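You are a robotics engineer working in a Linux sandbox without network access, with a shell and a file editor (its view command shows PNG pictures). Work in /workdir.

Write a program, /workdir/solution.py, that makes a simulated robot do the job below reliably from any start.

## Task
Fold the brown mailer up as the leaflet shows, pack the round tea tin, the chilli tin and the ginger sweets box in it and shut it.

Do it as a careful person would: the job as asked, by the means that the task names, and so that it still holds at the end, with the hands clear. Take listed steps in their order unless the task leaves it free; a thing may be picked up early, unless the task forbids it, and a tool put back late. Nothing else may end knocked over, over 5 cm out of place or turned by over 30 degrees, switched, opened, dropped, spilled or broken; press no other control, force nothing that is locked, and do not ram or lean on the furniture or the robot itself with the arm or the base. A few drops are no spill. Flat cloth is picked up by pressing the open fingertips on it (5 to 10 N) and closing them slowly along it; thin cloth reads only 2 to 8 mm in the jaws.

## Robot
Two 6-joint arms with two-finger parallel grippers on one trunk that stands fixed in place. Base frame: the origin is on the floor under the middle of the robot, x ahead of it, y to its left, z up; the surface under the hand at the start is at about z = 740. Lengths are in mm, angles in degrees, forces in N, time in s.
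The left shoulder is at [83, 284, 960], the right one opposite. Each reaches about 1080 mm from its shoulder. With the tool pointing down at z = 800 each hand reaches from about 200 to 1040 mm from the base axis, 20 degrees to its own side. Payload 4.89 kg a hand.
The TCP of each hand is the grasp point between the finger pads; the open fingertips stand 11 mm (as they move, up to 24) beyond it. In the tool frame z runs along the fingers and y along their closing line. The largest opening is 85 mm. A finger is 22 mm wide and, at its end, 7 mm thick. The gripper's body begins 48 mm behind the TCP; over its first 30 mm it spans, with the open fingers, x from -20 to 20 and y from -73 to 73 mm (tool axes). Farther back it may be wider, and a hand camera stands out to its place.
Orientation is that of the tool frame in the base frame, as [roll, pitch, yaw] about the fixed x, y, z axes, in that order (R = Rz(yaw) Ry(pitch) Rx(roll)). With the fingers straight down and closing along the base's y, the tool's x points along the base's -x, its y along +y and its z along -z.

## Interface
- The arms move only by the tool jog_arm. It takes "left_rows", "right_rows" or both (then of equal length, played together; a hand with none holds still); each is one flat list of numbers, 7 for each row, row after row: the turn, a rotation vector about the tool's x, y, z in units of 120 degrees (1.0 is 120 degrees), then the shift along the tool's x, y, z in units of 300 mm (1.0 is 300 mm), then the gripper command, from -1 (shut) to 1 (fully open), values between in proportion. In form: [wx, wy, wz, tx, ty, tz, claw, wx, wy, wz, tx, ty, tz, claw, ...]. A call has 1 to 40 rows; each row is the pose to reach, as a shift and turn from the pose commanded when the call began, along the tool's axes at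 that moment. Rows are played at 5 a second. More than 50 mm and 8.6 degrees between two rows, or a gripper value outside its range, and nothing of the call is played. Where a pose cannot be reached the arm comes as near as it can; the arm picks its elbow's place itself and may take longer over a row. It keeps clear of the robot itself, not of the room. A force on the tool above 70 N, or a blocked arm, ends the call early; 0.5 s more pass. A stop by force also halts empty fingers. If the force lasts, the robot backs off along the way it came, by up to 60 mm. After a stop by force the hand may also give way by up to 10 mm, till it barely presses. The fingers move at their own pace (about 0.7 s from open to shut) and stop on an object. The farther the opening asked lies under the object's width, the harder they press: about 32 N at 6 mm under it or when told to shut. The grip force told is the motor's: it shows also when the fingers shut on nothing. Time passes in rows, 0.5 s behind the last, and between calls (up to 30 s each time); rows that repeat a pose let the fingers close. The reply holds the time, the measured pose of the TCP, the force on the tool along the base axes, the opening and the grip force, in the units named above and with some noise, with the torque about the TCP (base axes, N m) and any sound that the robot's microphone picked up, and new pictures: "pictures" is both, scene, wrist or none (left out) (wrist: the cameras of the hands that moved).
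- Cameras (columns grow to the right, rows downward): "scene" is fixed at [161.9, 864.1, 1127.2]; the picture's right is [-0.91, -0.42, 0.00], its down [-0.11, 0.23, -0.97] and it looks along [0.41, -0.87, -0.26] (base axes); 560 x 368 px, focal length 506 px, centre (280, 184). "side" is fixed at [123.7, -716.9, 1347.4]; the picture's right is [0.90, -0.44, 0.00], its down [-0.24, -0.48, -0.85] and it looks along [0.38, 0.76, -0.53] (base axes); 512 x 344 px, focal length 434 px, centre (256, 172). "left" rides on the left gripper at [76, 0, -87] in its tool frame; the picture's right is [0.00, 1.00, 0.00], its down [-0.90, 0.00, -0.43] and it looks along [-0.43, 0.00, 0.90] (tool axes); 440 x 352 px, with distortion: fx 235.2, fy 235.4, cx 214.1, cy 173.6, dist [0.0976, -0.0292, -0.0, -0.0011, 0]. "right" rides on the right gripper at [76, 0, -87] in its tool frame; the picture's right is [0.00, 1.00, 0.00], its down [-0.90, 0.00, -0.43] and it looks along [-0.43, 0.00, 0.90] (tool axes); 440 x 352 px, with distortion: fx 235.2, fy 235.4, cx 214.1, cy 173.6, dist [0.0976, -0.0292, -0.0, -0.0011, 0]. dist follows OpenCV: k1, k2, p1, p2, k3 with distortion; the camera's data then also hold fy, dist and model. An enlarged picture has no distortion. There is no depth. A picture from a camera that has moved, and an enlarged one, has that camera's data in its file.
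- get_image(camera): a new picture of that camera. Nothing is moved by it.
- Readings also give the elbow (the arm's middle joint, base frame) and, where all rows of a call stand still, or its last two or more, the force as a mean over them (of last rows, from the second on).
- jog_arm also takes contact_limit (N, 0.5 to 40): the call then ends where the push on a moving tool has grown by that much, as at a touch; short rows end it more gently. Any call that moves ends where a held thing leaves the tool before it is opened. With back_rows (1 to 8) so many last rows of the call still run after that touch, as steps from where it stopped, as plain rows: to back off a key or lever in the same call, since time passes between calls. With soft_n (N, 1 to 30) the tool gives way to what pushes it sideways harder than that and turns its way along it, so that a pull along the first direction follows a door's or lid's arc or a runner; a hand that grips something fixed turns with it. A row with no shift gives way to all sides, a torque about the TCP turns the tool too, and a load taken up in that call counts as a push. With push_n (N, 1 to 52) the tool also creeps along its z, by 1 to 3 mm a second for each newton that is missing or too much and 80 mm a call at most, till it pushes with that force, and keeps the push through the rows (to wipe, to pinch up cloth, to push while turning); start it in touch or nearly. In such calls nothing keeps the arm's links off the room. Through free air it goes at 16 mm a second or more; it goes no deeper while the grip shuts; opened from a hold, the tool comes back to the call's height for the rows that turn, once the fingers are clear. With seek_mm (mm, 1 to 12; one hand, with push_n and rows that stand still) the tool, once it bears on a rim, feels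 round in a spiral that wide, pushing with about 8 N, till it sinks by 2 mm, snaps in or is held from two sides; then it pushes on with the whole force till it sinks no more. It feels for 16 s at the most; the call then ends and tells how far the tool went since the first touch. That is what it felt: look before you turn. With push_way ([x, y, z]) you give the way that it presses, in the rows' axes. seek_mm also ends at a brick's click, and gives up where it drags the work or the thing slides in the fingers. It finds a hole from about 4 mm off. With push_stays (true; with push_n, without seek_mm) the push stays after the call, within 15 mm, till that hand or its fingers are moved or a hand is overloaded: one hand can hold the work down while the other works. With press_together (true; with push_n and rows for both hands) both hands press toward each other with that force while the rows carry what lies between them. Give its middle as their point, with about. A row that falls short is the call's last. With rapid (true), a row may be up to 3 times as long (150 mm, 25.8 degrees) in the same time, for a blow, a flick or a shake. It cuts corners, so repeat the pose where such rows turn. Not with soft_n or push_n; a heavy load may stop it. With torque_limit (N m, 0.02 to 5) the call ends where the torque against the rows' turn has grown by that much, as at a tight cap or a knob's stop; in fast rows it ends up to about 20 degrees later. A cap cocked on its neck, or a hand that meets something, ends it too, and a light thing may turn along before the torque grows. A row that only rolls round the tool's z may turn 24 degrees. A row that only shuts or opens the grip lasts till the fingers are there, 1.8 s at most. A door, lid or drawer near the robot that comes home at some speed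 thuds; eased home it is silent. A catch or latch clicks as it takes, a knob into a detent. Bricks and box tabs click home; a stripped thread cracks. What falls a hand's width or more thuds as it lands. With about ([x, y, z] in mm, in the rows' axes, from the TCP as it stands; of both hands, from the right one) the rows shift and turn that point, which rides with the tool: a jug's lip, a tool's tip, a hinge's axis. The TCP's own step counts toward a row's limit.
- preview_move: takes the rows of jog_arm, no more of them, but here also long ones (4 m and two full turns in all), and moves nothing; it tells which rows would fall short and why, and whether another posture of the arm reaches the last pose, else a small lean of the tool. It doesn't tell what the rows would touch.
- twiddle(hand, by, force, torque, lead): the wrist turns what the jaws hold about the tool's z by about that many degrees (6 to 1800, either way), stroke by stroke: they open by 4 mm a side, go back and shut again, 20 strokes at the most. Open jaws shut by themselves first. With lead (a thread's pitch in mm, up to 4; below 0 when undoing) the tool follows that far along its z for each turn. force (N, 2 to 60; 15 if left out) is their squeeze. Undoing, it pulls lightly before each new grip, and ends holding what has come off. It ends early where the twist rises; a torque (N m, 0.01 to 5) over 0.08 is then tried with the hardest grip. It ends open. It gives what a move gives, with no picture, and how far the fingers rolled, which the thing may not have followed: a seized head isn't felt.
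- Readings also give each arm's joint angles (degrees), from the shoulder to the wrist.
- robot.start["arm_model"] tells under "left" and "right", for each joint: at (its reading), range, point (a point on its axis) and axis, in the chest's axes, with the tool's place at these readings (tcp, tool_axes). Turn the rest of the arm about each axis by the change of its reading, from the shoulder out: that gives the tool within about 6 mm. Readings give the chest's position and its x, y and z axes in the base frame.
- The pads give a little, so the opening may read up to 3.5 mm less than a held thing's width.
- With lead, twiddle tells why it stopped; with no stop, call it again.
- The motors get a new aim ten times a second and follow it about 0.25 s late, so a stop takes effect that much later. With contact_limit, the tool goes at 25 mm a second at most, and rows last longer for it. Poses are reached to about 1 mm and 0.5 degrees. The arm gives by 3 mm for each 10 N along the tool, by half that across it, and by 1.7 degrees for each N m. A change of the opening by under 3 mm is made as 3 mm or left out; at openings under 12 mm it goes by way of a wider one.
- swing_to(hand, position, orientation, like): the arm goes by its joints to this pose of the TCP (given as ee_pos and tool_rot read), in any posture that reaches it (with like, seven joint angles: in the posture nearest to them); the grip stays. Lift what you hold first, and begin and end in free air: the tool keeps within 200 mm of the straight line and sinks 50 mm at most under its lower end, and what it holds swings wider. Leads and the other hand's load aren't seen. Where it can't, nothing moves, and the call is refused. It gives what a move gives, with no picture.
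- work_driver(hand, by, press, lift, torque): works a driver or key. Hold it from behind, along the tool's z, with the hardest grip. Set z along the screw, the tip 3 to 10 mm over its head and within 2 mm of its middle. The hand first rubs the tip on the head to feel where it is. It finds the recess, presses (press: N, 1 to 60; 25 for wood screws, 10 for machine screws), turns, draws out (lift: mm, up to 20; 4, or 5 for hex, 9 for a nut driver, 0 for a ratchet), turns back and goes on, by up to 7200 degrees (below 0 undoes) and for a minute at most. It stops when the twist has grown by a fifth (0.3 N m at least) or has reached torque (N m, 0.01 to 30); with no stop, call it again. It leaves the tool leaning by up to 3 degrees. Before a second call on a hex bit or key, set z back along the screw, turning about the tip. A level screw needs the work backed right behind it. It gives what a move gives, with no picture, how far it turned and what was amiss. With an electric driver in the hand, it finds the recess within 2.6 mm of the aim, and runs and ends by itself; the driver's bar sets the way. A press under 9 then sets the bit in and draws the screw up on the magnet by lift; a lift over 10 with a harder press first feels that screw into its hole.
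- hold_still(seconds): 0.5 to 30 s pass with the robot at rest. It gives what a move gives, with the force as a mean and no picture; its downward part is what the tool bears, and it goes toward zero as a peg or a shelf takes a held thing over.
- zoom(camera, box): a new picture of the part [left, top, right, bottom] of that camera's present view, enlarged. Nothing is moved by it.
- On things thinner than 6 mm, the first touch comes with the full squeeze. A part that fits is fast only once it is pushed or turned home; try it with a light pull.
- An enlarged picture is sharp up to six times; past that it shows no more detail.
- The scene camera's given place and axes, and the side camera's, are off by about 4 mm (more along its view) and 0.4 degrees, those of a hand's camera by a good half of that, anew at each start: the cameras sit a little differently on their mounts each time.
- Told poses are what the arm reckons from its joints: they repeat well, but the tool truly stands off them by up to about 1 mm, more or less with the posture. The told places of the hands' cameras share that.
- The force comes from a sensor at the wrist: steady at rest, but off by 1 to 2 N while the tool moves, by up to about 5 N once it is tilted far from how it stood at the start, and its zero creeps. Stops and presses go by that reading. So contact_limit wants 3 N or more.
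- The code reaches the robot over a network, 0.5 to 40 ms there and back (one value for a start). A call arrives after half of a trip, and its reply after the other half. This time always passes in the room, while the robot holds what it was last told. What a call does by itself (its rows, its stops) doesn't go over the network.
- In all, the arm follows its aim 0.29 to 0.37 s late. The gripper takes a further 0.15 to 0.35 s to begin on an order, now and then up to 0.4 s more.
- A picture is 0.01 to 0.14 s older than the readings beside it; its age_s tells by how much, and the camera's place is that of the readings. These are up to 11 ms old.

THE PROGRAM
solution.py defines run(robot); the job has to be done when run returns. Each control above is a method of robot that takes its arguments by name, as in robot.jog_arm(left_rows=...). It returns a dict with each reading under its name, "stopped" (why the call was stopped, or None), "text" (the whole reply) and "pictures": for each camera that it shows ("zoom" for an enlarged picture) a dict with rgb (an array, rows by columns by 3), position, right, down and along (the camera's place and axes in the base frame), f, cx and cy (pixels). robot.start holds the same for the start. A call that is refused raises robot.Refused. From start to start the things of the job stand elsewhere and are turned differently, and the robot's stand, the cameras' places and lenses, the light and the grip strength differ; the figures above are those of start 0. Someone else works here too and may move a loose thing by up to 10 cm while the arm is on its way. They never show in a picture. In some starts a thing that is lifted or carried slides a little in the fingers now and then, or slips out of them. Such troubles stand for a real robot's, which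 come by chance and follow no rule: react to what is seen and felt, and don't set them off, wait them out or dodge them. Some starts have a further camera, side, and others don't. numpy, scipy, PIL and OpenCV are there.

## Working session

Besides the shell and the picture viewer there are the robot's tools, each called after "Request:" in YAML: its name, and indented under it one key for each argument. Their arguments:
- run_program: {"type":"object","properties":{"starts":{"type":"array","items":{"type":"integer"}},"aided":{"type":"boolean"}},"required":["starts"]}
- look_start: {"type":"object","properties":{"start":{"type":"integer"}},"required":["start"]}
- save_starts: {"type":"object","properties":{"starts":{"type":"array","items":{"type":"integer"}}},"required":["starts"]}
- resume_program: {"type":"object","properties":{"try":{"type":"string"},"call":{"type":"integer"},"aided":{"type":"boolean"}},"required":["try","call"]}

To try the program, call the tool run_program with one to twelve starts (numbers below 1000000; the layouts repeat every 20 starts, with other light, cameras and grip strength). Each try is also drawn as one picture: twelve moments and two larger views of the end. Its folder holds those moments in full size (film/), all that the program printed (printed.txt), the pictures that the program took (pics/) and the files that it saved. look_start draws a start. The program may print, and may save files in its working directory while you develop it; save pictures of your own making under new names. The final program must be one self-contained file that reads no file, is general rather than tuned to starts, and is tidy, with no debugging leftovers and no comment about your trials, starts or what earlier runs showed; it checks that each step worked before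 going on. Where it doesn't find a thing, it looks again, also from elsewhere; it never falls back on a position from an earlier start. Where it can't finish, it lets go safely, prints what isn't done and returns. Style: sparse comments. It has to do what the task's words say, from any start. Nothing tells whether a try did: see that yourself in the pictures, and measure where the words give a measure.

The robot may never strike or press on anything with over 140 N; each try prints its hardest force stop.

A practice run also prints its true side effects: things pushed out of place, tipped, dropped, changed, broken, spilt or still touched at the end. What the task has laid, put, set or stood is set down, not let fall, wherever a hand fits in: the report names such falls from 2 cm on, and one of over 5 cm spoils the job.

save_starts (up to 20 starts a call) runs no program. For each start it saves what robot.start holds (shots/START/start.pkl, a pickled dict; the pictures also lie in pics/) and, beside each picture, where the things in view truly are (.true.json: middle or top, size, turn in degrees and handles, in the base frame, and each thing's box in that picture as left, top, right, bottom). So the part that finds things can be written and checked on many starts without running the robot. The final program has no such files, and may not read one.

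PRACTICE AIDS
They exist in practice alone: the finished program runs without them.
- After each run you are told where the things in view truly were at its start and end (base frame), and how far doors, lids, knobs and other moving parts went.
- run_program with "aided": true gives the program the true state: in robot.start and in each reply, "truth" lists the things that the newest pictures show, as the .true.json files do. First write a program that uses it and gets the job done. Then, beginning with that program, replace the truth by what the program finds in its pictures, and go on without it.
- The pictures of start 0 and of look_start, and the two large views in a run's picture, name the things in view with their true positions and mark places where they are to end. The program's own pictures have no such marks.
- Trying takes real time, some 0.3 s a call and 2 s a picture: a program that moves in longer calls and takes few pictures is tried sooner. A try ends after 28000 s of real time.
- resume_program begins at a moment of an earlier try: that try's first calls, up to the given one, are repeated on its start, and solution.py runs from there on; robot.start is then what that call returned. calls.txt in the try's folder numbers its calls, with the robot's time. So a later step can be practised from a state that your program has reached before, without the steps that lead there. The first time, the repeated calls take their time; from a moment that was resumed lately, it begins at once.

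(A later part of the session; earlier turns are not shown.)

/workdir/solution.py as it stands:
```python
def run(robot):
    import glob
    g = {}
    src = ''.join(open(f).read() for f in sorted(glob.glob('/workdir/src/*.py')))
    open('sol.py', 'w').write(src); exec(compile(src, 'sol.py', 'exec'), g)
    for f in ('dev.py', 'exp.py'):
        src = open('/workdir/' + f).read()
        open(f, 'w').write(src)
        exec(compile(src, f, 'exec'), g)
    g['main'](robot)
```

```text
truly, parts that move: brown mailer right back ear turns from 90 (shut) to 0 (open) degrees: 0 at the start, -9.1 to 148.9 on the way, 89.5 at the end; brown mailer right lid wing turns from 90 (shut) to 0 (open) degrees: 0 at the start, 0 to 158.3 on the way, 93.3 at the end; brown mailer right wall top turns from 90 (shut) to 0 (open) degrees: 0 at the start, 0 to 98.6 on the way, 90.4 at the end; brown mailer right inner wall turns from 90 (shut) to 0 (open) degrees: 0 at the start, 0 to 108.9 on the way, 88.9 at the end; brown mailer right outer wall turns from 90 (shut) to 0 (open) degrees: -0 at the start, -0.2 to 90.4 on the way, 89.5 at the end; brown mailer lid turns from 90 (shut) to 0 (open) degrees: -0 at the start, -1.8 to 90.5 on the way, 90.5 at the end; brown mailer back wall turns from 90 (shut) to 0 (open) degrees: -0 at the start, -0.1 to 145.4 on the way, 91.2 at the end; brown mailer tuck flap turns from 90 (shut) to 0 (open) degrees: -0 at the start, -0.4 to 108.8 on the way, 89.1 at the end

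start 260: the program ran to its end; ended at 864 s after 330 calls; force stops 0; side effects: none; picture: runs/099_start260/film.png
truly, at the start (base frame, mm): brown mailer middle [385.0, -142.0, 741.0], turned -62.0 degrees; round tea tin middle [376.0, 140.0, 751.0], turned -87.0 degrees; brown mailer inside top [388.0, -140.0, 743.0], turned -62.0 degrees; chilli tin middle [497.0, 220.0, 752.0], turned 73.0 degrees; ginger sweets box middle [600.0, 159.0, 750.0], turned -26.0 degrees; brown mailer right lid wing middle [578.0, -151.0, 741.0], turned to 0.0 degrees (shut 90.0, open 0.0); mailer leaflet middle [784.0, -208.0, 873.0], turned -99.0 degrees; brown mailer right back ear middle [508.0, -199.0, 741.0], turned to 0.0 degrees (shut 90.0, open 0.0); brown mailer right wall top middle [456.0, -275.0, 741.0], turned to 0.0 degrees (shut 90.0, open 0.0); brown mailer right inner wall middle [471.0, -303.0, 741.0], turned to 0.0 degrees (shut 90.0, open 0.0); brown mailer right outer wall middle [440.0, -246.0, 741.0], turned to -0.0 degrees (shut 90.0, open 0.0); brown mailer lid middle [531.0, -64.0, 741.0], turned to -0.0 degrees (shut 90.0, open 0.0); brown mailer back wall middle [459.0, -102.0, 741.0], turned to -0.0 degrees (shut 90.0, open 0.0); brown mailer tuck flap middle [600.0, -27.0, 741.0], turned to -0.0 degrees (shut 90.0, open 0.0); brown mailer right front ear middle [363.0, -276.0, 741.0], turned to -0.0 degrees (shut 90.0, open 0.0); brown mailer left lid wing middle [485.0, 23.0, 741.0], turned to 0.0 degrees (shut 90.0, open 0.0)
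truly, at the end (base frame, mm): brown mailer middle [482.0, -139.0, 741.0], turned -90.0 degrees; brown mailer inside top [486.0, -139.0, 743.0], turned -90.0 degrees; chilli tin middle [458.0, -180.0, 755.0], turned 68.0 degrees; brown mailer left wall top middle [482.0, -54.0, 801.0], turned to 87.6 degrees (shut 90.0, open 0.0); brown mailer right wall top middle [481.0, -224.0, 801.0], turned to 87.6 degrees (shut 90.0, open 0.0); brown mailer left outer wall middle [482.0, -50.0, 771.0], turned to 89.5 degrees (shut 90.0, open 0.0); brown mailer right outer wall middle [481.0, -227.0, 771.0], turned to 89.5 degrees (shut 90.0, open 0.0); brown mailer left front ear middle [452.0, -54.0, 770.0], turned to 89.5 degrees (shut 90.0, open 0.0); brown mailer left lid wing middle [483.0, -64.0, 778.0], turned to 94.6 degrees (shut 90.0, open 0.0); brown mailer left inner wall middle [482.0, -57.0, 772.0], turned to 91.7 degrees (shut 90.0, open 0.0); brown mailer right lid wing middle [482.0, -214.0, 778.0], turned to 93.7 degrees (shut 90.0, open 0.0); brown mailer right front ear middle [451.0, -224.0, 770.0], turned to 89.5 degrees (shut 90.0, open 0.0); brown mailer right inner wall middle [481.0, -220.0, 772.0], turned to 91.7 degrees (shut 90.0, open 0.0); brown mailer left back ear middle [512.0, -54.0, 769.0], turned to 89.5 degrees (shut 90.0, open 0.0); brown mailer right back ear middle [511.0, -224.0, 769.0], turned to 89.5 degrees (shut 90.0, open 0.0); tea towel middle [494.0, -579.0, 760.0], its own corners [[497.0, -574.0, 741.0], [414.0, -477.0, 744.0], [557.0, -537.0, 741.0], [481.0, -739.0, 741.0]], 27% lying open
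truly, parts that move: brown mailer right lid wing turns from 90 (shut) to 0 (open) degrees: 0 at the start, 0 to 157.8 on the way, 93.7 at the end; brown mailer right back ear turns from 90 (shut) to 0 (open) degrees: 0 at the start, -8.3 to 150.3 on the way, 89.5 at the end; brown mailer right wall top turns from 90 (shut) to 0 (open) degrees: 0 at the start, 0 to 98.7 on the way, 87.6 at the end; brown mailer right inner wall turns from 90 (shut) to 0 (open) degrees: 0 at the start, -0.1 to 108.8 on the way, 91.7 at the end; brown mailer right outer wall turns from 90 (shut) to 0 (open) degrees: -0 at the start, -0.1 to 90.4 on the way, 89.5 at the end; brown mailer lid turns from 90 (shut) to 0 (open) degrees: -0 at the start, -1.6 to 90.5 on the way, 90.5 at the end; brown mailer back wall turns from 90 (shut) to 0 (open) degrees: -0 at the start, -0.1 to 144.9 on the way, 90.9 at the end; brown mailer tuck flap turns from 90 (shut) to 0 (open) degrees: -0 at the start, -0 to 111.3 on the way, 89.1 at the end
```

```bash
cd /workdir && for d in runs/099_*; do echo "$(basename $d) $(grep -c 'FAIL' $d/log.txt) $(grep -- '-- end' $d/log.txt)"; grep PROFILE $d/log.txt; done; sed -n 60,80p src/b_see.py
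```

```text
099_start220 0 -- end n=294 t=805
   PROFILE r 1.0 0.7 0.0 0.0 0.0 0.0 0.0 0.0 0.0 0.0 0.0 0.0
   PROFILE l 1.0 1.0 1.0 0.1 0.0 0.0 0.0 0.0 0.0 0.0 0.0 0.0
099_start221 0 -- end n=289 t=824
   PROFILE r 1.0 0.0 0.0 0.0 0.0 0.0 0.0 0.0 0.0 0.0 0.0 0.0
   PROFILE l 1.0 1.0 1.0 0.4 0.0 0.0 0.0 0.0 0.0 0.0 0.0 0.0
099_start222 0 -- end n=265 t=778
   PROFILE r 1.0 1.0 1.0 0.0 0.0 0.0 0.0 0.0 0.0 0.0 0.0 0.0
   PROFILE l 1.0 1.0 1.0 0.3 0.0 0.0 0.0 0.0 0.0 0.0 0.0 0.0
099_start223 0 -- end n=281 t=827
   PROFILE r 1.0 0.0 0.0 0.0 0.0 0.0 0.0 0.0 0.0 0.0 0.0 0.0
   PROFILE l 1.0 1.0 1.0 0.4 0.0 0.0 0.0 0.0 0.0 0.0 0.0 0.0
099_start224 0 -- end n=288 t=814
   PROFILE r 1.0 1.0 0.0 0.0 0.0 0.0 0.0 0.0 0.0 0.0 0.0 0.0
   PROFILE l 1.0 1.0 1.0 0.4 0.0 0.0 0.0 0.0 0.0 0.0 0.0 0.0
099_start225 0 -- end n=292 t=830
   PROFILE r 1.0 0.3 0.0 0.0 0.0 0.0 0.0 0.0 0.0 0.0 0.0 0.0
   PROFILE l 1.0 1.0 0.6 0.0 0.0 0.0 0.0 0.0 0.0 0.0 0.0 0.0
099_start226 0 -- end n=264 t=784
   PROFILE r 1.0 0.4 0.0 0.0 0.0 0.0 0.0 0.0 0.0 0.0 0.0 0.0
   PROFILE l 1.0 1.0 1.0 0.4 0.0 0.0 0.0 0.0 0.0 0.0 0.0 0.0
099_start227 0 -- end n=285 t=794
   PROFILE r 1.0 1.0 1.0 0.0 0.0 0.0 0.0 0.0 0.0 0.0 0.0 0.0
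   PROFILE l 1.0 1.0 1.0 0.4 0.0 0.0 0.0 0.0 0.0 0.0 0.0 0.0
099_start228 0 -- end n=300 t=810
   PROFILE r 1.0 1.0 0.0 0.0 0.0 0.0 0.0 0.0 0.0 0.0 0.0 0.0
   PROFILE l 1.0 1.0 1.0 0.1 0.0 0.0 0.0 0.0 0.0 0.0 0.0 0.0
099_start229 0 -- end n=315 t=845
   PROFILE r 1.0 1.0 0.4 0.0 0.0 0.0 0.0 0.0 0.0 0.0 0.0 0.0
   PROFILE l 1.0 1.0 1.0 0.7 0.0 0.0 0.0 0.0 0.0 0.0 0.0 0.0
099_start240 0 -- end n=300 t=839
   PROFILE r 1.0 0.3 0.0 0.0 0.0 0.0 0.0 0.0 0.0 0.0 0.0 0.0
   PROFILE l 1.0 1.0 1.0 0.4 0.0 0.0 0.0 0.0 0.0 0.0 0.0 0.0
099_start260 0 -- end n=330 t=864
   PROFILE r 1.0 1.0 0.4 0.0 0.0 0.0 0.0 0.0 0.0 0.0 0.0 0.0
   PROFILE l 1.0 1.0 1.0 0.0 0.0 0.0 0.0 0.0 0.0 0.0 0.0 0.0
        green = (rgb[..., 1] > 1.06 * rgb[..., 0]) & (rgb[..., 1] > 1.04 * rgb[..., 2]) & (rgb[..., 1] > 60) & (rgb[..., 1] < 245)
        if green.mean() > 0.02:
            cast = np.median(rgb[green], 0) / (120, 145, 127)
            rgb = np.float32(rgb * cast[1] / cast)
        r, g, b = cv2.split(rgb)
        hue, saturation, value = cv2.split(cv2.cvtColor(rgb, cv2.COLOR_RGB2HSV))
        lit, warm = value > 45, (r - b) / (r + b) > np.where(glare, 0.035, 0.085)
        self.table = lit & ~warm & (hue > 45) & (hue < 175) & (saturation > 0.07)
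        self.card = lit & warm & (hue > 17) & (hue < 110)
        self.colours = {
            'blue': lit & (hue > 200) & (hue < 255) & (saturation > 0.25),
            'red': lit & ((hue < 14) | (hue > 340)) & (saturation > 0.3),
            'yellow': lit & (hue > 40) & (hue < 80) & (g - b > 0.3 * g),
        }
        self.to_card, self.to_table = distance_to(self.card) / self.FINE, distance_to(self.table) / self.FINE

    def project(self, points, fix):
        """Pixels of the fine picture; fix is the camera's shift and turn on its mount."""
        seen = ((points - self.picture['position']) @ self.axes.T - fix[:3]) @ Rotation.from_rotvec(fix[3:], degrees=True).as_matrix()
        x, y = np.clip(seen[:, :2] / np.maximum(seen[:, 2:], 1), -1.4, 1.4).T
        dist = self.picture.get('dist')
```

```bash
cd /workdir && ./B real && python3 -m py_compile solution.py && (python3 -m pyflakes solution.py 2>/dev/null; true) && sed -n 80,229p src/b_see.py && cat src/d_goods.py src/e_shut.py
```

```text
        dist = self.picture.get('dist')
        k1, k2, p1, p2, k3 = np.zeros(5) if dist is None else dist
        r2 = x * x + y * y
        scale = 1 + k1 * r2 + k2 * np.minimum(r2, 1.7) ** 2 + k3 * r2 ** 3
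        x, y = x * scale + 2 * p1 * x * y + p2 * (r2 + 2 * x * x), y * scale + p1 * (r2 + 2 * y * y) + 2 * p2 * x * y
        f = self.picture['f']
        return np.c_[f * x + self.picture['cx'], self.picture.get('fy', f) * y + self.picture['cy']] * self.FINE - 0.5

    def inside(self, pixels, margin=3):
        return ((pixels > margin) & (pixels < vec(*self.size[::-1]) - 1 - margin)).all(1)

    def sample(self, image, pixels, order=1):
        return map_coordinates(image, pixels.T[::-1], order=order, mode='nearest')

    def blobs(self, colour):
        """Outlines of patches that stand out, and whether they show the colour, which gloss may hide."""
        tint = self.colours[colour]
        for mask in (tint, ~self.table, *(tint | (self.light > level) for level in (100, 130, 165, 205))):
            mask = cv2.morphologyEx(np.uint8(mask), cv2.MORPH_OPEN, np.ones((5, 5), np.uint8))
            mask = cv2.morphologyEx(mask, cv2.MORPH_CLOSE, np.ones((7, 7), np.uint8))
            for contour in cv2.findContours(mask, cv2.RETR_LIST, cv2.CHAIN_APPROX_NONE)[0]:
                x, y, width, height = cv2.boundingRect(contour)
                if width > 15:
                    yield contour, tint[y:y + height, x:x + width].mean() > 0.15

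    def drawn(self, polygons, fix):
        mask = np.zeros(self.size, np.uint8)
        for polygon in polygons:
            pixels = np.int32(self.project(edge_points([polygon], 20), fix) * 16)
            cv2.fillPoly(mask, [pixels], 1, shift=4)
        return cv2.morphologyEx(mask, cv2.MORPH_CLOSE, np.ones((7, 7), np.uint8)) > 0


class Plan:
    """The table from above, pieced together from several views."""
    CELL, CORNER, SHAPE = 4.0, vec(60, -800), (230, 350)

    def __init__(self, views, fixes):
        cells = self.CORNER + self.CELL * np.indices(self.SHAPE).reshape(2, -1).T
        points = np.c_[cells, np.full(len(cells), TABLE)]
        self.card, self.table = np.zeros((2, *self.SHAPE), np.float32)
        for view in views:
            pixels = view.project(points, fixes[view.camera])
            weight = view.inside(pixels) * (1 if view.camera in ('left', 'right') else 0.3)
            self.card += (view.sample(view.card, pixels, 0) * weight).reshape(self.SHAPE)
            self.table += (view.sample(view.table, pixels, 0) * weight).reshape(self.SHAPE)

    def cell(self, point):
        return tuple(np.clip(np.round((point[:2] - self.CORNER) / self.CELL), 0, np.array(self.SHAPE) - 1).astype(int).tolist())

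    def find_blank(self):
        votes = np.pad(np.float32(np.sign(self.card - self.table)), 80)
        best = (0, None)
        for yaw in range(-180, 180, 4):
            shape = np.zeros((161, 161), np.uint8)
            for polygon in panels(FLAT).values():
                cv2.fillPoly(shape, [np.int32((polygon @ spin('z', yaw).T)[:, 1::-1] / self.CELL * 16 + 80 * 16)], 1, shift=4)
            template = np.float32(2.0 * shape - grown(shape, 11))
            score = cv2.matchTemplate(votes, template, cv2.TM_CCORR) / np.abs(template).sum()
            if score.max() > best[0]:
                place = self.CORNER + self.CELL * vec(*np.unravel_index(score.argmax(), score.shape))
                best = (score.max(), Frame(*place, yaw))
        return best[1] if best[0] > 0.45 else None


def fit_mailer(views, fixes, folds, frame, calibrate=False):
    """Lays the mailer's outline on the border between card and table. Returns the frame and the share that agrees."""
    shapes = panels(folds)
    loose = ('lid', 'wing', 'flap', 'front_ear', 'back_ear') * (folds in (WALLS, TRAY)) + ('front', 'back') * (folds == WALLS)
    points = edge_points([polygon for (name, _), polygon in shapes.items() if name not in loose])
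    cameras = sorted({view.camera for view in views}) if calibrate else []
    spread = np.r_[1e3, 1e3, 1e3, 1.0, np.tile([2, 2, 2, 0.2, 0.2, 0.2], len(cameras))]
    state = np.zeros(len(spread))

    def unpack(state):
        found = dict(fixes, **{camera: state[4 + 6 * i:10 + 6 * i] for i, camera in enumerate(cameras)})
        return frame.moved(*state[:3]), found

    def gaps(state):
        place, found = unpack(state)
        return np.concatenate([view.sample(border, view.project(place.world(rim), found[view.camera])) - state[3]
                               for view, border, rim in zip(views, borders, rims)])

    borders = [view.to_card - view.to_table for view in views]
    for scale in (8, 3, 1, 0.5):
        place, found = unpack(state)
        rims = []
        for view in views:
            fix = found[view.camera]
            pixels = view.project(place.world(points), fix)
            depth = view.sample(distance_to(~view.drawn([place.world(p) for p in shapes.values()], fix)), pixels)
            clear = np.minimum(view.sample(view.to_card, pixels), view.sample(view.to_table, pixels)) < 1
            rims.append(points[view.inside(pixels, 8) & (depth < 2.2) & clear])
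        if sum(map(len, rims)) < 25:
            return frame, 0.0

        def residuals(state):
            gap = gaps(state) / scale
            return np.r_[np.sign(gap) * np.sqrt(np.log1p(gap ** 2)) * min(1, scale), state / spread]

        state = least_squares(lambda s: residuals(s - 100), state + 100, diff_step=1e-3, x_scale=np.minimum(spread, 1), max_nfev=25).x - 100
    place, found = unpack(state)
    share = np.mean(np.abs(gaps(state)) < 1.5)
    if calibrate and share > 0.6:
        fixes.update(found)
    return place, share


class Good:
    def __init__(self, name, colour, length, width, height, slant):
        self.name, self.colour, self.slant = name, colour, slant
        self.length, self.width, self.height, self.round = length, width, height, length == width
        ring = unit(np.arange(0, 360, 10)).T * width / 2 if self.round else vec((1, 1), (1, -1), (-1, -1), (-1, 1)) * (width, length) / 2
        self.corners = np.vstack([np.c_[ring, np.full(len(ring), z)] for z in (0.5, height - 0.5)])
        self.radius, self.frame = np.linalg.norm(ring, axis=1).max(), None

    def outline(self):
        return self.frame.world(edge_points(np.split(self.corners, 2)))

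    def distance(self, points):
        """From its outline on the table."""
        offset = np.abs(self.frame.local(points)[:, :2])
        if self.round:
            return np.linalg.norm(offset, axis=1) - self.radius
        return np.linalg.norm(np.maximum(offset - (self.width / 2, self.length / 2), 0), axis=1)

    def find(self, view, fix, in_tray):
        """Blobs that may be this good, as (misfit in mm, frame). A box's long side is the frame's Y."""
        ways, found = unit(np.arange(0, 360, 15)), []
        for contour, tinted in view.blobs(self.colour):
            pixels = np.float64(contour[:, 0])
            if not view.inside(pixels).all():
                continue
            ray = vec(*((pixels.mean(0) / view.FINE - (view.picture['cx'], view.picture['cy'])) / view.picture['f']), 1) @ view.axes
            depth = (TABLE + self.height / 2 - view.picture['position'][2]) / ray[2]
            per_pixel = depth / view.picture['f'] / view.FINE
            if depth < 0 or not 0.5 < cv2.contourArea(contour) * per_pixel ** 2 / (np.pi * self.radius * self.width / 2) < 3:
                continue
            x, y, _ = middle = view.picture['position'] + depth * ray
            if not tinted and (self.round or not in_tray(middle)):
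                continue

            def gaps(s):
                outline = view.project(Frame(*s[:3]).world(self.corners), fix)
                return ((outline @ ways).max(0) - (pixels @ ways).max(0)) * per_pixel + s[3]

            for yaw in (-90,) if self.round else (-150, -90, -30):
                fit = least_squares(lambda s: np.r_[gaps(s), s[3], 1e-3 * (s[2] - yaw)], (x, y, yaw, 0), loss='soft_l1')
                found.append((np.abs(gaps(fit.x)).mean(), Frame(*fit.x[:2], wrap(fit.x[2] + 90, 180) - 90)))
        return found


# Carrying heights; they leave room for a good that sinks in the fingers.
OVER_TABLE, OVER_WALL = 32, 92


class Grip:
    """A way to hold a good: the fingers shut along the frame's X and lean to its front."""

    def __init__(self, good, frame, width, slant, floor):
        self.good, self.frame, self.width, self.slant, self.floor = good, frame, width, slant, floor
        self.usual = (width, slant) == (good.width, good.slant)
        self.wide = self.pose(0, 0, floor, spare=min(8 if floor else 20, 85 - width))

    def pose(self, x, y, z, spare=-10):
        """With the good's bottom at that place."""
        return at((x, y, z + self.good.height - 13), tool(FRONT, FRONT, self.slant), self.width).open(self.width + spare)

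    def room(self, hand, obstacles):
        """How near the open gripper comes to these points on its way down."""
        pose = hand.world(self.wide, self.frame)
        boxes = vec(((-11, pose.w / 2, 0), (11, pose.w / 2 + 13, 42)), ((-19, 0, 38), (19, pose.w / 2 + 32, 100)),
                    ((-54, 0, 99), (40, 42, 300)), ((0, 0, 109), (100, 16, 145)))
        points = np.vstack([(obstacles - pose.moved(z=z).tip()) @ pose.R for z in range(0, 220, 15)])
        points = np.c_[points[:, 0], np.abs(points[:, 1]), -points[:, 2]]
        return min(np.linalg.norm(points - np.clip(points, low, high), axis=1).min() for low, high in boxes)


def grips(good, floor):
    """The usual grips come first."""
    turns = (0, 20, -20, 45, -45, 70, -70, 90, -90)
    for slant in (good.slant, 4, 15, -12):
        if good.round:
            yield from (Grip(good, Frame(*good.frame.origin[:2], turn - 90), good.width, slant, floor) for turn in turns)
        else:
            yield Grip(good, good.frame, good.width, slant, floor)
            yield Grip(good, good.frame.moved(yaw=90 if good.frame.yaw < -90 else -90), good.length, slant, floor)


def grasp(hand, grip):
    """Goes down round the good and shuts the fingers; tells whether it is held."""
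    hand.travel(grip.wide.moved(z=32), grip.frame)
    if hand.go(grip.wide, grip.frame, contact_limit=8) is None:
        hand.go([grip.pose(0, 0, grip.floor)] * 5, grip.frame)
        if holds(hand, grip):
            return True
    let_go = hand.now(grip.frame).open(grip.wide.w)
    hand.go([let_go] * 4 + [let_go.moved(z=80)], grip.frame)
    return False


def holds(hand, grip):
    return abs(hand.read('opening') - grip.width) < 4.5


def follow(hand, grip, route, frame):
    for pose in route:
        hand.go(pose, frame)
        if not holds(hand, grip):
            return False
    return True


def carry(hand, grip, way, frame):
    """Takes the good along the way and sets it down, or back if something is under it. Tells whether it got there."""
    start, goal = hand.now(frame), grip.pose(*way[-1][:2], 0)
    route = [start.moved(z=OVER_WALL if grip.floor else OVER_TABLE)] + [grip.pose(*point) for point in way]
    blocked = follow(hand, grip, route, frame) and hand.go(goal.moved(z=18), frame, contact_limit=12) == 'touch'
    if blocked:
        follow(hand, grip, route[::-1], frame)
    if not holds(hand, grip):
        hand.go([hand.now(frame).moved(z=40)] * 2, frame)
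        return False
    hand.go((start if blocked else goal).moved(z=-7), frame, contact_limit=4)
    held, pose = holds(hand, grip), hand.now(frame).open(grip.width + 5)
    hand.go([pose] * 4 + [pose.drawn(30)], frame)
    return held and not blocked


def nudge(hand, good, start, end, y):
    """Pushes a tin along the tray's floor with the shut fingers."""
    def spot(x, z=11):
        return at((x + good.radius + 12, y, z), tool(FRONT, FRONT, good.slant))

    hand.go([spot(start + 9, 45)] * 4)
    if hand.go(spot(start + 9), contact_limit=5) is None:
        hand.go([spot(end), spot(end), spot(end + 4)], step=8)


def clamp(hand):
    grip = at((84.6, -22, 40), spin('x', 15) @ tool(FRONT), 34)
    hand.go([grip.drawn(70).moved(10), grip.drawn(45), grip]
            + [at((84.6, -22, 40), grip.R, w) for w in (20, 12, 0, 0, 0, 0)])
    if not 6 < hand.read('opening') < 14:
        raise Trouble(f'the {hand.name} wall is not in the fingers')


def unclamp(hand):
    grip = hand.now().open(30)
    hand.go([grip] * 4 + [grip.drawn(50), grip.drawn(80).moved(40), REST])


def wing_poke(angle):
    out, normal = vec(cosd(angle), -sind(angle), 0), vec(-sind(angle), -cosd(angle), 0)
    R = spin('x', np.interp(angle, [0, 90, 160], [-12, 8, 25])) @ spin('y', np.interp(angle, [0, 90], [45, 30])) @ tool(FRONT)
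    return poke(vec(77, 54.5, 73) + 35 * out - 1.5 * normal, normal, R)


def fold_wing(hand):
    start = wing_poke(-20).moved(y=10)
    hand.go([start.moved(60, -80, 50), start.moved(60, 0, 20), start])
    overbend(hand, wing_poke, 165, 10)
    hand.go([hand.now().moved(60, -30, 40), REST])


def along(angle):
    """The direction that is tipped forward from the vertical by the angle."""
    return vec(0, -sind(angle), cosd(angle))


def on_lid(angle, distance=104.3):
    return vec(0, 55, 60.5) + distance * along(angle)


def fold_flap(hand):
    def grip(bend, opening=0, radius=24):
        lid = -bend / 8.5
        point = on_lid(lid) + (10, 0, 0) + radius * along(lid + bend)
        return at(point, spin('x', lid + bend) @ tool(OWN, OWN, 15), opening)

    hand.go([grip(0, 40, 85).moved(60, -70), grip(0, 40, 85), grip(0, 40)] + [grip(0)] * 5)
    if hand.read('opening') < 1.5:
        raise Trouble('the flap is not in the fingers')
    hand.go([grip(a) for a in [*range(6, 85, 6), 85, 85, *range(79, 49, -6)]] + [grip(48, 30)] * 4 + [grip(48, 30, 75)])


def bear_on_wall(hand):
    """Holds the tray down with one finger on the wall's top, out of the lid's way."""
    def spot(z):
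        return at((86, 20, z), tool(FRONT, OWN, 35), 16, y=8)

    hand.go([spot(120).moved(40), spot(68).moved(3)])
    hand.go([spot(62)] + [spot(52)] * 3, step=5)


def cage(lid):
    """The rear finger on the lid, the front one bending the flap in."""
    flap = lid + np.interp(lid, [0, 22, 42, 54, 62, 70], [46, 72, 106, 124, 124, 116])
    lean = np.interp(lid, [25, 54, 62, 70], [0, 6, 12, 17])
    pad = on_lid(lid) + 30 * along(flap) + 1.5 * along(flap - 90)
    normal, across = along(lid - 90), along(lean - 90)
    width = np.clip(((on_lid(lid) - pad) @ normal + 1.5) / (across @ normal), 40, 80)
    return at(pad + across * width / 2, spin('x', lean) @ tool(OWN), width)


def tuck_lid(hand):
    def pushing(lid):
        opening = cage(70).w
        point = on_lid(lid, np.interp(lid, [70, 78], [58, 72])) + 1.5 * along(lid - 90)
        return at(point, spin('x', np.interp(lid, [70, 78], [17, 0])) @ tool(OWN), opening, y=-opening / 2)

    hand.go([cage(0).moved(0, -40, 40), cage(0).moved(z=40), cage(0)])
    hand.go([cage(a) for a in range(2, 71, 2)], step=10)
    hand.go([pushing(a) for a in range(72, 91, 2)] + [pushing(90).moved(z=-2.5)] * 3, step=10)
    hand.rig.wait(20)
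    hand.go([pushing(90).moved(z=10), pushing(90).moved(z=110)], step=15)


def reopen_lid(hand):
    """Pushes a lid that has sprung up back by the flap's edge."""
    def spot(lid):
        return at(on_lid(lid) + 52.7 * along(lid + 45) - (0, 10, 18), tool(OWN))

    hand.travel(spot(55).moved(y=-20))
    hand.go([spot(a) for a in range(55, -20, -5)] + [spot(-15).moved(0, -50, 0), spot(-15).moved(0, -50, 60)])
```

Request:
run_program:
  starts: [310,311,312,313,314,315,316,317,318,319,320,321]

```text
start 310: the program ran to its end; ended at 836 s after 299 calls; force stops 0; side effects: none; picture: runs/100_start310/film.png
truly, at the start (base frame, mm): brown mailer middle [319.0, -157.0, 741.0], turned -82.0 degrees; round tea tin middle [325.0, 192.0, 751.0], turned -173.0 degrees; brown mailer inside top [323.0, -157.0, 743.0], turned -82.0 degrees; chilli tin middle [411.0, 164.0, 752.0], turned -22.0 degrees; ginger sweets box middle [530.0, 64.0, 750.0], turned 86.0 degrees; mailer leaflet middle [757.0, -123.0, 873.0], turned -95.0 degrees; brown mailer right lid wing middle [496.0, -233.0, 741.0], turned to 0.0 degrees (shut 90.0, open 0.0); brown mailer left lid wing middle [470.0, -37.0, 741.0], turned to 0.0 degrees (shut 90.0, open 0.0); brown mailer tuck flap middle [560.0, -125.0, 741.0], turned to -0.0 degrees (shut 90.0, open 0.0); brown mailer left back ear middle [386.0, -39.0, 741.0], turned to 0.0 degrees (shut 90.0, open 0.0); brown mailer left inner wall middle [295.0, 25.0, 741.0], turned to 0.0 degrees (shut 90.0, open 0.0); brown mailer right back ear middle [414.0, -254.0, 741.0], turned to 0.0 degrees (shut 90.0, open 0.0); brown mailer left wall top middle [299.0, -7.0, 741.0], turned to 0.0 degrees (shut 90.0, open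 0.0); brown mailer lid middle [483.0, -135.0, 741.0], turned to -0.0 degrees (shut 90.0, open 0.0); tea towel middle [444.0, -579.0, 760.0], its own corners [[447.0, -574.0, 741.0], [365.0, -477.0, 744.0], [507.0, -537.0, 741.0], [431.0, -738.0, 741.0]], 27% lying open; brown mailer left outer wall middle [303.0, -40.0, 741.0], turned to -0.0 degrees (shut 90.0, open 0.0)
truly, at the end (base frame, mm): brown mailer middle [480.0, -139.0, 741.0], turned -90.0 degrees; round tea tin middle [504.0, -180.0, 754.0], turned -170.0 degrees; brown mailer inside top [484.0, -139.0, 743.0], turned -90.0 degrees; chilli tin middle [457.0, -181.0, 755.0], turned -26.0 degrees; ginger sweets box middle [481.0, -117.0, 753.0], turned 180.0 degrees; brown mailer left wall top middle [480.0, -54.0, 801.0], turned to 87.2 degrees (shut 90.0, open 0.0); brown mailer right wall top middle [480.0, -225.0, 801.0], turned to 86.6 degrees (shut 90.0, open 0.0); brown mailer left outer wall middle [480.0, -51.0, 771.0], turned to 89.5 degrees (shut 90.0, open 0.0); brown mailer right outer wall middle [480.0, -228.0, 771.0], turned to 89.5 degrees (shut 90.0, open 0.0); brown mailer left front ear middle [450.0, -54.0, 770.0], turned to 89.5 degrees (shut 90.0, open 0.0); brown mailer left inner wall middle [480.0, -58.0, 772.0], turned to 92.1 degrees (shut 90.0, open 0.0); brown mailer left lid wing middle [481.0, -64.0, 777.0], turned to 95.4 degrees (shut 90.0, open 0.0); brown mailer right front ear middle [450.0, -225.0, 770.0], turned to 89.5 degrees (shut 90.0, open 0.0); brown mailer right lid wing middle [481.0, -215.0, 777.0], turned to 93.8 degrees (shut 90.0, open 0.0); brown mailer right inner wall middle [480.0, -221.0, 772.0], turned to 92.6 degrees (shut 90.0, open 0.0);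 brown mailer left back ear middle [510.0, -54.0, 769.0], turned to 89.5 degrees (shut 90.0, open 0.0)
truly, parts that move: brown mailer right lid wing turns from 90 (shut) to 0 (open) degrees: 0 at the start, 0 to 159.2 on the way, 93.8 at the end; brown mailer left lid wing turns from 90 (shut) to 0 (open) degrees: 0 at the start, 0 to 160.5 on the way, 95.4 at the end; brown mailer tuck flap turns from 90 (shut) to 0 (open) degrees: -0 at the start, -0.1 to 110.3 on the way, 89 at the end; brown mailer left back ear turns from 90 (shut) to 0 (open) degrees: 0 at the start, -20.7 to 148.7 on the way, 89.5 at the end; brown mailer left inner wall turns from 90 (shut) to 0 (open) degrees: 0 at the start, 0 to 106.5 on the way, 92.1 at the end; brown mailer right back ear turns from 90 (shut) to 0 (open) degrees: 0 at the start, -8.8 to 149 on the way, 90 at the end; brown mailer left wall top turns from 90 (shut) to 0 (open) degrees: 0 at the start, -1 to 99 on the way, 87.2 at the end; brown mailer lid turns from 90 (shut) to 0 (open) degrees: -0 at the start, -1.6 to 90.6 on the way, 90.6 at the end
The mailer is folded, packed and shut.

start 311: the program ran to its end; ended at 817 s after 286 calls; force stops 0; side effects: none; picture: runs/100_start311/film.png
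truly, at the start (base frame, mm): brown mailer middle [483.0, -194.0, 741.0], turned -64.0 degrees; round tea tin middle [479.0, 43.0, 751.0], turned -56.0 degrees; brown mailer inside top [487.0, -192.0, 743.0], turned -64.0 degrees; chilli tin middle [608.0, 106.0, 752.0], turned -32.0 degrees; ginger sweets box middle [723.0, 47.0, 750.0], turned 6.0 degrees; brown mailer right outer wall middle [534.0, -300.0, 741.0], turned to -0.0 degrees (shut 90.0, open 0.0); brown mailer right wall top middle [548.0, -330.0, 741.0], turned to 0.0 degrees (shut 90.0, open 0.0); brown mailer right back ear middle [604.0, -256.0, 741.0], turned to 0.0 degrees (shut 90.0, open 0.0); brown mailer right inner wall middle [562.0, -359.0, 741.0], turned to 0.0 degrees (shut 90.0, open 0.0); brown mailer right front ear middle [456.0, -327.0, 741.0], turned to -0.0 degrees (shut 90.0, open 0.0); brown mailer back wall middle [558.0, -158.0, 741.0], turned to -0.0 degrees (shut 90.0, open 0.0); brown mailer right lid wing middle [675.0, -211.0, 741.0], turned to 0.0 degrees (shut 90.0, open 0.0); brown mailer front wall middle [408.0, -230.0, 741.0], turned to 0.0 degrees (shut 90.0, open 0.0); brown mailer lid middle [632.0, -122.0, 741.0], turned to -0.0 degrees (shut 90.0, open 0.0); brown mailer left back ear middle [510.0, -60.0, 741.0], turned to 0.0 degrees (shut 90.0, open 0.0); brown mailer left outer wall middle [432.0, -87.0, 741.0], turned to -0.0 degrees (shut 90.0, open 0.0)
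truly, at the end (base frame, mm): brown mailer middle [484.0, -139.0, 741.0], turned -90.0 degrees; round tea tin middle [506.0, -178.0, 754.0], turned -55.0 degrees; brown mailer inside top [488.0, -139.0, 743.0], turned -90.0 degrees; chilli tin middle [459.0, -180.0, 755.0], turned -28.0 degrees; ginger sweets box middle [482.0, -116.0, 753.0], turned 0.0 degrees; brown mailer left wall top middle [484.0, -54.0, 801.0], turned to 84.8 degrees (shut 90.0, open 0.0); brown mailer right wall top middle [484.0, -225.0, 801.0], turned to 88.1 degrees (shut 90.0, open 0.0); brown mailer left outer wall middle [484.0, -51.0, 771.0], turned to 89.5 degrees (shut 90.0, open 0.0); brown mailer right outer wall middle [484.0, -228.0, 771.0], turned to 89.5 degrees (shut 90.0, open 0.0); brown mailer right lid wing middle [485.0, -217.0, 778.0], turned to 88.9 degrees (shut 90.0, open 0.0); brown mailer left lid wing middle [485.0, -63.0, 778.0], turned to 92.3 degrees (shut 90.0, open 0.0); brown mailer left front ear middle [454.0, -54.0, 770.0], turned to 89.5 degrees (shut 90.0, open 0.0); brown mailer right front ear middle [454.0, -225.0, 770.0], turned to 89.5 degrees (shut 90.0, open 0.0); brown mailer left inner wall middle [484.0, -58.0, 772.0], turned to 94.5 degrees (shut 90.0, open 0.0); brown mailer right inner wall middle [484.0, -221.0, 772.0], turned to 91.2 degrees (shut 90.0, open 0.0); brown mailer left back ear middle [514.0, -54.0, 769.0], turned to 89.5 degrees (shut 90.0, open 0.0)
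truly, parts that move: brown mailer right outer wall turns from 90 (shut) to 0 (open) degrees: -0 at the start, -0.1 to 90.4 on the way, 89.5 at the end; brown mailer right wall top turns from 90 (shut) to 0 (open) degrees: 0 at the start, 0 to 98.8 on the way, 88.1 at the end; brown mailer right back ear turns from 90 (shut) to 0 (open) degrees: 0 at the start, -8.7 to 150.2 on the way, 90 at the end; brown mailer right inner wall turns from 90 (shut) to 0 (open) degrees: 0 at the start, 0 to 108.8 on the way, 91.2 at the end; brown mailer right front ear turns from 90 (shut) to 0 (open) degrees: -0 at the start, -24.2 to 155.5 on the way, 89.5 at the end; brown mailer back wall turns from 90 (shut) to 0 (open) degrees: -0 at the start, -0.1 to 145 on the way, 91 at the end; brown mailer right lid wing turns from 90 (shut) to 0 (open) degrees: 0 at the start, 0 to 145.4 on the way, 88.9 at the end; brown mailer front wall turns from 90 (shut) to 0 (open) degrees: 0 at the start, -6.4 to 146.7 on the way, 89.3 at the end
The mailer is folded, packed and shut.

start 312: the program ran to its end; ended at 870 s after 327 calls; force stops 0; side effects: none; picture: runs/100_start312/film.png
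truly, at the start (base frame, mm): brown mailer middle [403.0, -298.0, 741.0], turned -102.0 degrees; round tea tin middle [422.0, 50.0, 751.0], turned -44.0 degrees; brown mailer inside top [407.0, -299.0, 743.0], turned -102.0 degrees; chilli tin middle [530.0, 24.0, 752.0], turned 159.0 degrees; ginger sweets box middle [623.0, -64.0, 750.0], turned 116.0 degrees; brown mailer right lid wing middle [544.0, -429.0, 741.0], turned to 0.0 degrees (shut 90.0, open 0.0); brown mailer tuck flap middle [641.0, -350.0, 741.0], turned to -0.0 degrees (shut 90.0, open 0.0); brown mailer lid middle [564.0, -333.0, 741.0], turned to -0.0 degrees (shut 90.0, open 0.0); mailer leaflet middle [826.0, -398.0, 873.0], turned -88.0 degrees; brown mailer right back ear middle [460.0, -421.0, 741.0], turned to 0.0 degrees (shut 90.0, open 0.0); brown mailer back wall middle [484.0, -316.0, 741.0], turned to -0.0 degrees (shut 90.0, open 0.0); brown mailer left lid wing middle [586.0, -237.0, 741.0], turned to 0.0 degrees (shut 90.0, open 0.0); brown mailer right outer wall middle [378.0, -413.0, 741.0], turned to -0.0 degrees (shut 90.0, open 0.0); brown mailer right wall top middle [371.0, -445.0, 741.0], turned to 0.0 degrees (shut 90.0, open 0.0); brown mailer right inner wall middle [364.0, -477.0, 741.0], turned to 0.0 degrees (shut 90.0, open 0.0); brown mailer left back ear middle [506.0, -209.0, 741.0], turned to 0.0 degrees (shut 90.0, open 0.0)
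truly, at the end (base frame, mm): brown mailer middle [480.0, -139.0, 741.0], turned -90.0 degrees; round tea tin middle [503.0, -177.0, 754.0], turned -43.0 degrees; brown mailer inside top [484.0, -139.0, 743.0], turned -90.0 degrees; chilli tin middle [456.0, -179.0, 755.0], turned 155.0 degrees; ginger sweets box middle [480.0, -115.0, 753.0], turned -180.0 degrees; brown mailer left wall top middle [480.0, -53.0, 801.0], turned to 85.4 degrees (shut 90.0, open 0.0); brown mailer right wall top middle [480.0, -224.0, 801.0], turned to 87.1 degrees (shut 90.0, open 0.0); brown mailer left outer wall middle [480.0, -50.0, 771.0], turned to 89.5 degrees (shut 90.0, open 0.0); brown mailer right outer wall middle [480.0, -227.0, 771.0], turned to 89.5 degrees (shut 90.0, open 0.0); brown mailer left front ear middle [450.0, -53.0, 770.0], turned to 89.5 degrees (shut 90.0, open 0.0); brown mailer left lid wing middle [481.0, -64.0, 778.0], turned to 96.0 degrees (shut 90.0, open 0.0); brown mailer left inner wall middle [480.0, -57.0, 772.0], turned to 93.9 degrees (shut 90.0, open 0.0); brown mailer right front ear middle [449.0, -224.0, 770.0], turned to 89.5 degrees (shut 90.0, open 0.0); brown mailer right lid wing middle [480.0, -213.0, 778.0], turned to 96.1 degrees (shut 90.0, open 0.0); brown mailer right inner wall middle [480.0, -220.0, 772.0], turned to 92.2 degrees (shut 90.0, open 0.0); brown mailer left back ear middle [510.0, -54.0, 769.0], turned to 89.5 degrees (shut 90.0, open 0.0)
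truly, parts that move: brown mailer right lid wing turns from 90 (shut) to 0 (open) degrees: 0 at the start, 0 to 161.5 on the way, 96.1 at the end; brown mailer tuck flap turns from 90 (shut) to 0 (open) degrees: -0 at the start, -0 to 110.8 on the way, 89.6 at the end; brown mailer lid turns from 90 (shut) to 0 (open) degrees: -0 at the start, -1.5 to 90 on the way, 90 at the end; brown mailer right back ear turns from 90 (shut) to 0 (open) degrees: 0 at the start, -7.9 to 148.8 on the way, 89.8 at the end; brown mailer back wall turns from 90 (shut) to 0 (open) degrees: -0 at the start, -0.1 to 144.6 on the way, 91.1 at the end; brown mailer left lid wing turns from 90 (shut) to 0 (open) degrees: 0 at the start, 0 to 162.8 on the way, 96 at the end; brown mailer right outer wall turns from 90 (shut) to 0 (open) degrees: -0 at the start, -0.1 to 90.4 on the way, 89.5 at the end; brown mailer right wall top turns from 90 (shut) to 0 (open) degrees: 0 at the start, 0 to 98.4 on the way, 87.1 at the end
The mailer is folded, packed and shut.

start 313: the program ran to its end; ended at 843 s after 297 calls; force stops 0; side effects: none; picture: runs/100_start313/film.png
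truly, at the start (base frame, mm): brown mailer middle [376.0, -200.0, 741.0], turned -89.0 degrees; round tea tin middle [404.0, 88.0, 751.0], turned -116.0 degrees; brown mailer inside top [380.0, -200.0, 743.0], turned -89.0 degrees; chilli tin middle [437.0, 187.0, 752.0], turned -86.0 degrees; ginger sweets box middle [561.0, 76.0, 750.0], turned 78.0 degrees; mailer leaflet middle [835.0, -177.0, 873.0], turned -91.0 degrees; brown mailer right lid wing middle [544.0, -295.0, 741.0], turned to 0.0 degrees (shut 90.0, open 0.0); brown mailer tuck flap middle [620.0, -195.0, 741.0], turned to -0.0 degrees (shut 90.0, open 0.0); brown mailer lid middle [542.0, -196.0, 741.0], turned to -0.0 degrees (shut 90.0, open 0.0); brown mailer right back ear middle [461.0, -307.0, 741.0], turned to 0.0 degrees (shut 90.0, open 0.0); brown mailer back wall middle [460.0, -198.0, 741.0], turned to -0.0 degrees (shut 90.0, open 0.0); brown mailer left lid wing middle [540.0, -98.0, 741.0], turned to 0.0 degrees (shut 90.0, open 0.0); brown mailer right outer wall middle [379.0, -318.0, 741.0], turned to -0.0 degrees (shut 90.0, open 0.0); brown mailer right wall top middle [379.0, -350.0, 741.0], turned to 0.0 degrees (shut 90.0, open 0.0); brown mailer right inner wall middle [380.0, -383.0, 741.0], turned to 0.0 degrees (shut 90.0, open 0.0); brown mailer left back ear middle [456.0, -89.0, 741.0], turned to 0.0 degrees (shut 90.0, open 0.0)
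truly, at the end (base frame, mm): brown mailer middle [482.0, -139.0, 741.0], turned -90.0 degrees; brown mailer inside top [486.0, -139.0, 743.0], turned -90.0 degrees; ginger sweets box middle [480.0, -116.0, 753.0], turned 0.0 degrees; brown mailer left wall top middle [483.0, -54.0, 801.0], turned to 89.7 degrees (shut 90.0, open 0.0); brown mailer right wall top middle [482.0, -225.0, 801.0], turned to 87.0 degrees (shut 90.0, open 0.0); brown mailer left outer wall middle [483.0, -51.0, 771.0], turned to 89.5 degrees (shut 90.0, open 0.0); brown mailer right outer wall middle [482.0, -228.0, 771.0], turned to 89.5 degrees (shut 90.0, open 0.0); brown mailer left front ear middle [452.0, -54.0, 770.0], turned to 89.5 degrees (shut 90.0, open 0.0); brown mailer left lid wing middle [483.0, -64.0, 777.0], turned to 94.0 degrees (shut 90.0, open 0.0); brown mailer left inner wall middle [482.0, -58.0, 772.0], turned to 89.6 degrees (shut 90.0, open 0.0); brown mailer right front ear middle [451.0, -224.0, 770.0], turned to 89.5 degrees (shut 90.0, open 0.0); brown mailer right inner wall middle [482.0, -221.0, 772.0], turned to 92.3 degrees (shut 90.0, open 0.0); brown mailer right lid wing middle [483.0, -215.0, 777.0], turned to 94.0 degrees (shut 90.0, open 0.0); brown mailer left back ear middle [512.0, -54.0, 769.0], turned to 89.5 degrees (shut 90.0, open 0.0); brown mailer right back ear middle [512.0, -225.0, 769.0], turned to 89.5 degrees (shut 90.0, open 0.0); brown mailer lid middle [483.0, -139.0, 799.0], turned to 91.0 degrees (shut 90.0, open 0.0)
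truly, parts that move: brown mailer right lid wing turns from 90 (shut) to 0 (open) degrees: 0 at the start, 0 to 159.1 on the way, 94 at the end; brown mailer tuck flap turns from 90 (shut) to 0 (open) degrees: -0 at the start, -0.2 to 109.1 on the way, 88.6 at the end; brown mailer lid turns from 90 (shut) to 0 (open) degrees: -0 at the start, -1.5 to 91 on the way, 91 at the end; brown mailer right back ear turns from 90 (shut) to 0 (open) degrees: 0 at the start, -8.2 to 150.9 on the way, 89.5 at the end; brown mailer back wall turns from 90 (shut) to 0 (open) degrees: -0 at the start, -0.1 to 144.8 on the way, 91.1 at the end; brown mailer left lid wing turns from 90 (shut) to 0 (open) degrees: 0 at the start, 0 to 159.7 on the way, 94 at the end; brown mailer right outer wall turns from 90 (shut) to 0 (open) degrees: -0 at the start, -0.2 to 90.4 on the way, 89.5 at the end; brown mailer right wall top turns from 90 (shut) to 0 (open) degrees: 0 at the start, 0 to 98.8 on the way, 87 at the end
The mailer is folded, packed and shut.

start 314: the program ran to its end; ended at 819 s after 296 calls; force stops 0; side effects: none; picture: runs/100_start314/film.png
truly, at the start (base frame, mm): brown mailer middle [385.0, -303.0, 741.0], turned -76.0 degrees; round tea tin middle [401.0, -33.0, 751.0], turned -84.0 degrees; brown mailer inside top [389.0, -302.0, 743.0], turned -76.0 degrees; chilli tin middle [486.0, 104.0, 752.0], turned -35.0 degrees; ginger sweets box middle [550.0, 13.0, 750.0], turned -147.0 degrees; brown mailer right back ear middle [491.0, -388.0, 741.0], turned to 0.0 degrees (shut 90.0, open 0.0); brown mailer right outer wall middle [414.0, -418.0, 741.0], turned to -0.0 degrees (shut 90.0, open 0.0); brown mailer right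 lid wing middle [570.0, -358.0, 741.0], turned to 0.0 degrees (shut 90.0, open 0.0); brown mailer back wall middle [466.0, -283.0, 741.0], turned to -0.0 degrees (shut 90.0, open 0.0); brown mailer right wall top middle [422.0, -449.0, 741.0], turned to 0.0 degrees (shut 90.0, open 0.0); brown mailer right inner wall middle [430.0, -481.0, 741.0], turned to 0.0 degrees (shut 90.0, open 0.0); brown mailer lid middle [545.0, -262.0, 741.0], turned to -0.0 degrees (shut 90.0, open 0.0); brown mailer right front ear middle [332.0, -429.0, 741.0], turned to -0.0 degrees (shut 90.0, open 0.0); brown mailer front wall middle [304.0, -324.0, 741.0], turned to 0.0 degrees (shut 90.0, open 0.0); brown mailer tuck flap middle [621.0, -243.0, 741.0], turned to -0.0 degrees (shut 90.0, open 0.0); brown mailer left back ear middle [437.0, -178.0, 741.0], turned to 0.0 degrees (shut 90.0, open 0.0)
truly, at the end (base frame, mm): brown mailer middle [483.0, -140.0, 741.0], turned -91.0 degrees; round tea tin middle [507.0, -180.0, 754.0], turned -81.0 degrees; brown mailer inside top [487.0, -140.0, 743.0], turned -91.0 degrees; chilli tin middle [457.0, -181.0, 755.0], turned -34.0 degrees; ginger sweets box middle [482.0, -117.0, 753.0], turned 180.0 degrees; brown mailer left wall top middle [483.0, -55.0, 801.0], turned to 87.7 degrees (shut 90.0, open 0.0); brown mailer right wall top middle [482.0, -225.0, 801.0], turned to 89.2 degrees (shut 90.0, open 0.0); brown mailer left outer wall middle [483.0, -51.0, 771.0], turned to 89.5 degrees (shut 90.0, open 0.0); brown mailer right outer wall middle [482.0, -229.0, 771.0], turned to 89.5 degrees (shut 90.0, open 0.0); brown mailer left front ear middle [453.0, -55.0, 770.0], turned to 89.5 degrees (shut 90.0, open 0.0); brown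 mailer left lid wing middle [484.0, -64.0, 777.0], turned to 92.9 degrees (shut 90.0, open 0.0); brown mailer right lid wing middle [483.0, -216.0, 777.0], turned to 92.5 degrees (shut 90.0, open 0.0); brown mailer right front ear middle [451.0, -225.0, 770.0], turned to 89.5 degrees (shut 90.0, open 0.0); brown mailer left inner wall middle [483.0, -59.0, 772.0], turned to 91.6 degrees (shut 90.0, open 0.0); brown mailer right inner wall middle [482.0, -221.0, 772.0], turned to 90.1 degrees (shut 90.0, open 0.0); brown mailer right back ear middle [512.0, -225.0, 769.0], turned to 89.5 degrees (shut 90.0, open 0.0)
truly, parts that move: brown mailer right back ear turns from 90 (shut) to 0 (open) degrees: 0 at the start, -8.2 to 149.5 on the way, 89.5 at the end; brown mailer right outer wall turns from 90 (shut) to 0 (open) degrees: -0 at the start, -0.1 to 90.4 on the way, 89.5 at the end; brown mailer right lid wing turns from 90 (shut) to 0 (open) degrees: 0 at the start, 0 to 156.4 on the way, 92.5 at the end; brown mailer back wall turns from 90 (shut) to 0 (open) degrees: -0 at the start, -0.1 to 144.8 on the way, 91.1 at the end; brown mailer right wall top turns from 90 (shut) to 0 (open) degrees: 0 at the start, 0 to 98.8 on the way, 89.2 at the end; brown mailer right inner wall turns from 90 (shut) to 0 (open) degrees: 0 at the start, 0 to 109.4 on the way, 90.1 at the end; brown mailer lid turns from 90 (shut) to 0 (open) degrees: -0 at the start, -1.8 to 90.7 on the way, 90.7 at the end; brown mailer right front ear turns from 90 (shut) to 0 (open) degrees: -0 at the start, -23.7 to 155.1 on the way, 89.5 at the end
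The mailer is folded, packed and shut.

start 315: the program ran to its end; ended at 877 s after 331 calls; force stops 0; side effects: none; picture: runs/100_start315/film.png
truly, at the start (base frame, mm): brown mailer middle [317.0, -225.0, 741.0], turned -82.0 degrees; round tea tin middle [337.0, 92.0, 751.0], turned -54.0 degrees; brown mailer inside top [321.0, -224.0, 743.0], turned -82.0 degrees; chilli tin middle [462.0, 132.0, 752.0], turned 132.0 degrees; ginger sweets box middle [520.0, 28.0, 750.0], turned -44.0 degrees; brown mailer right lid wing middle [495.0, -299.0, 741.0], turned to 0.0 degrees (shut 90.0, open 0.0); brown mailer right back ear middle [414.0, -321.0, 741.0], turned to 0.0 degrees (shut 90.0, open 0.0); brown mailer right inner wall middle [343.0, -406.0, 741.0], turned to 0.0 degrees (shut 90.0, open 0.0); brown mailer right wall top middle [338.0, -374.0, 741.0], turned to 0.0 degrees (shut 90.0, open 0.0); brown mailer right outer wall middle [334.0, -342.0, 741.0], turned to -0.0 degrees (shut 90.0, open 0.0); mailer leaflet middle [736.0, -210.0, 873.0], turned -80.0 degrees; brown mailer lid middle [480.0, -201.0, 741.0], turned to -0.0 degrees (shut 90.0, open 0.0); brown mailer left lid wing middle [467.0, -104.0, 741.0], turned to 0.0 degrees (shut 90.0, open 0.0); brown mailer tuck flap middle [558.0, -190.0, 741.0], turned to -0.0 degrees (shut 90.0, open 0.0); brown mailer back wall middle [399.0, -213.0, 741.0], turned to -0.0 degrees (shut 90.0, open 0.0); brown mailer left back ear middle [382.0, -106.0, 741.0], turned to 0.0 degrees (shut 90.0, open 0.0)
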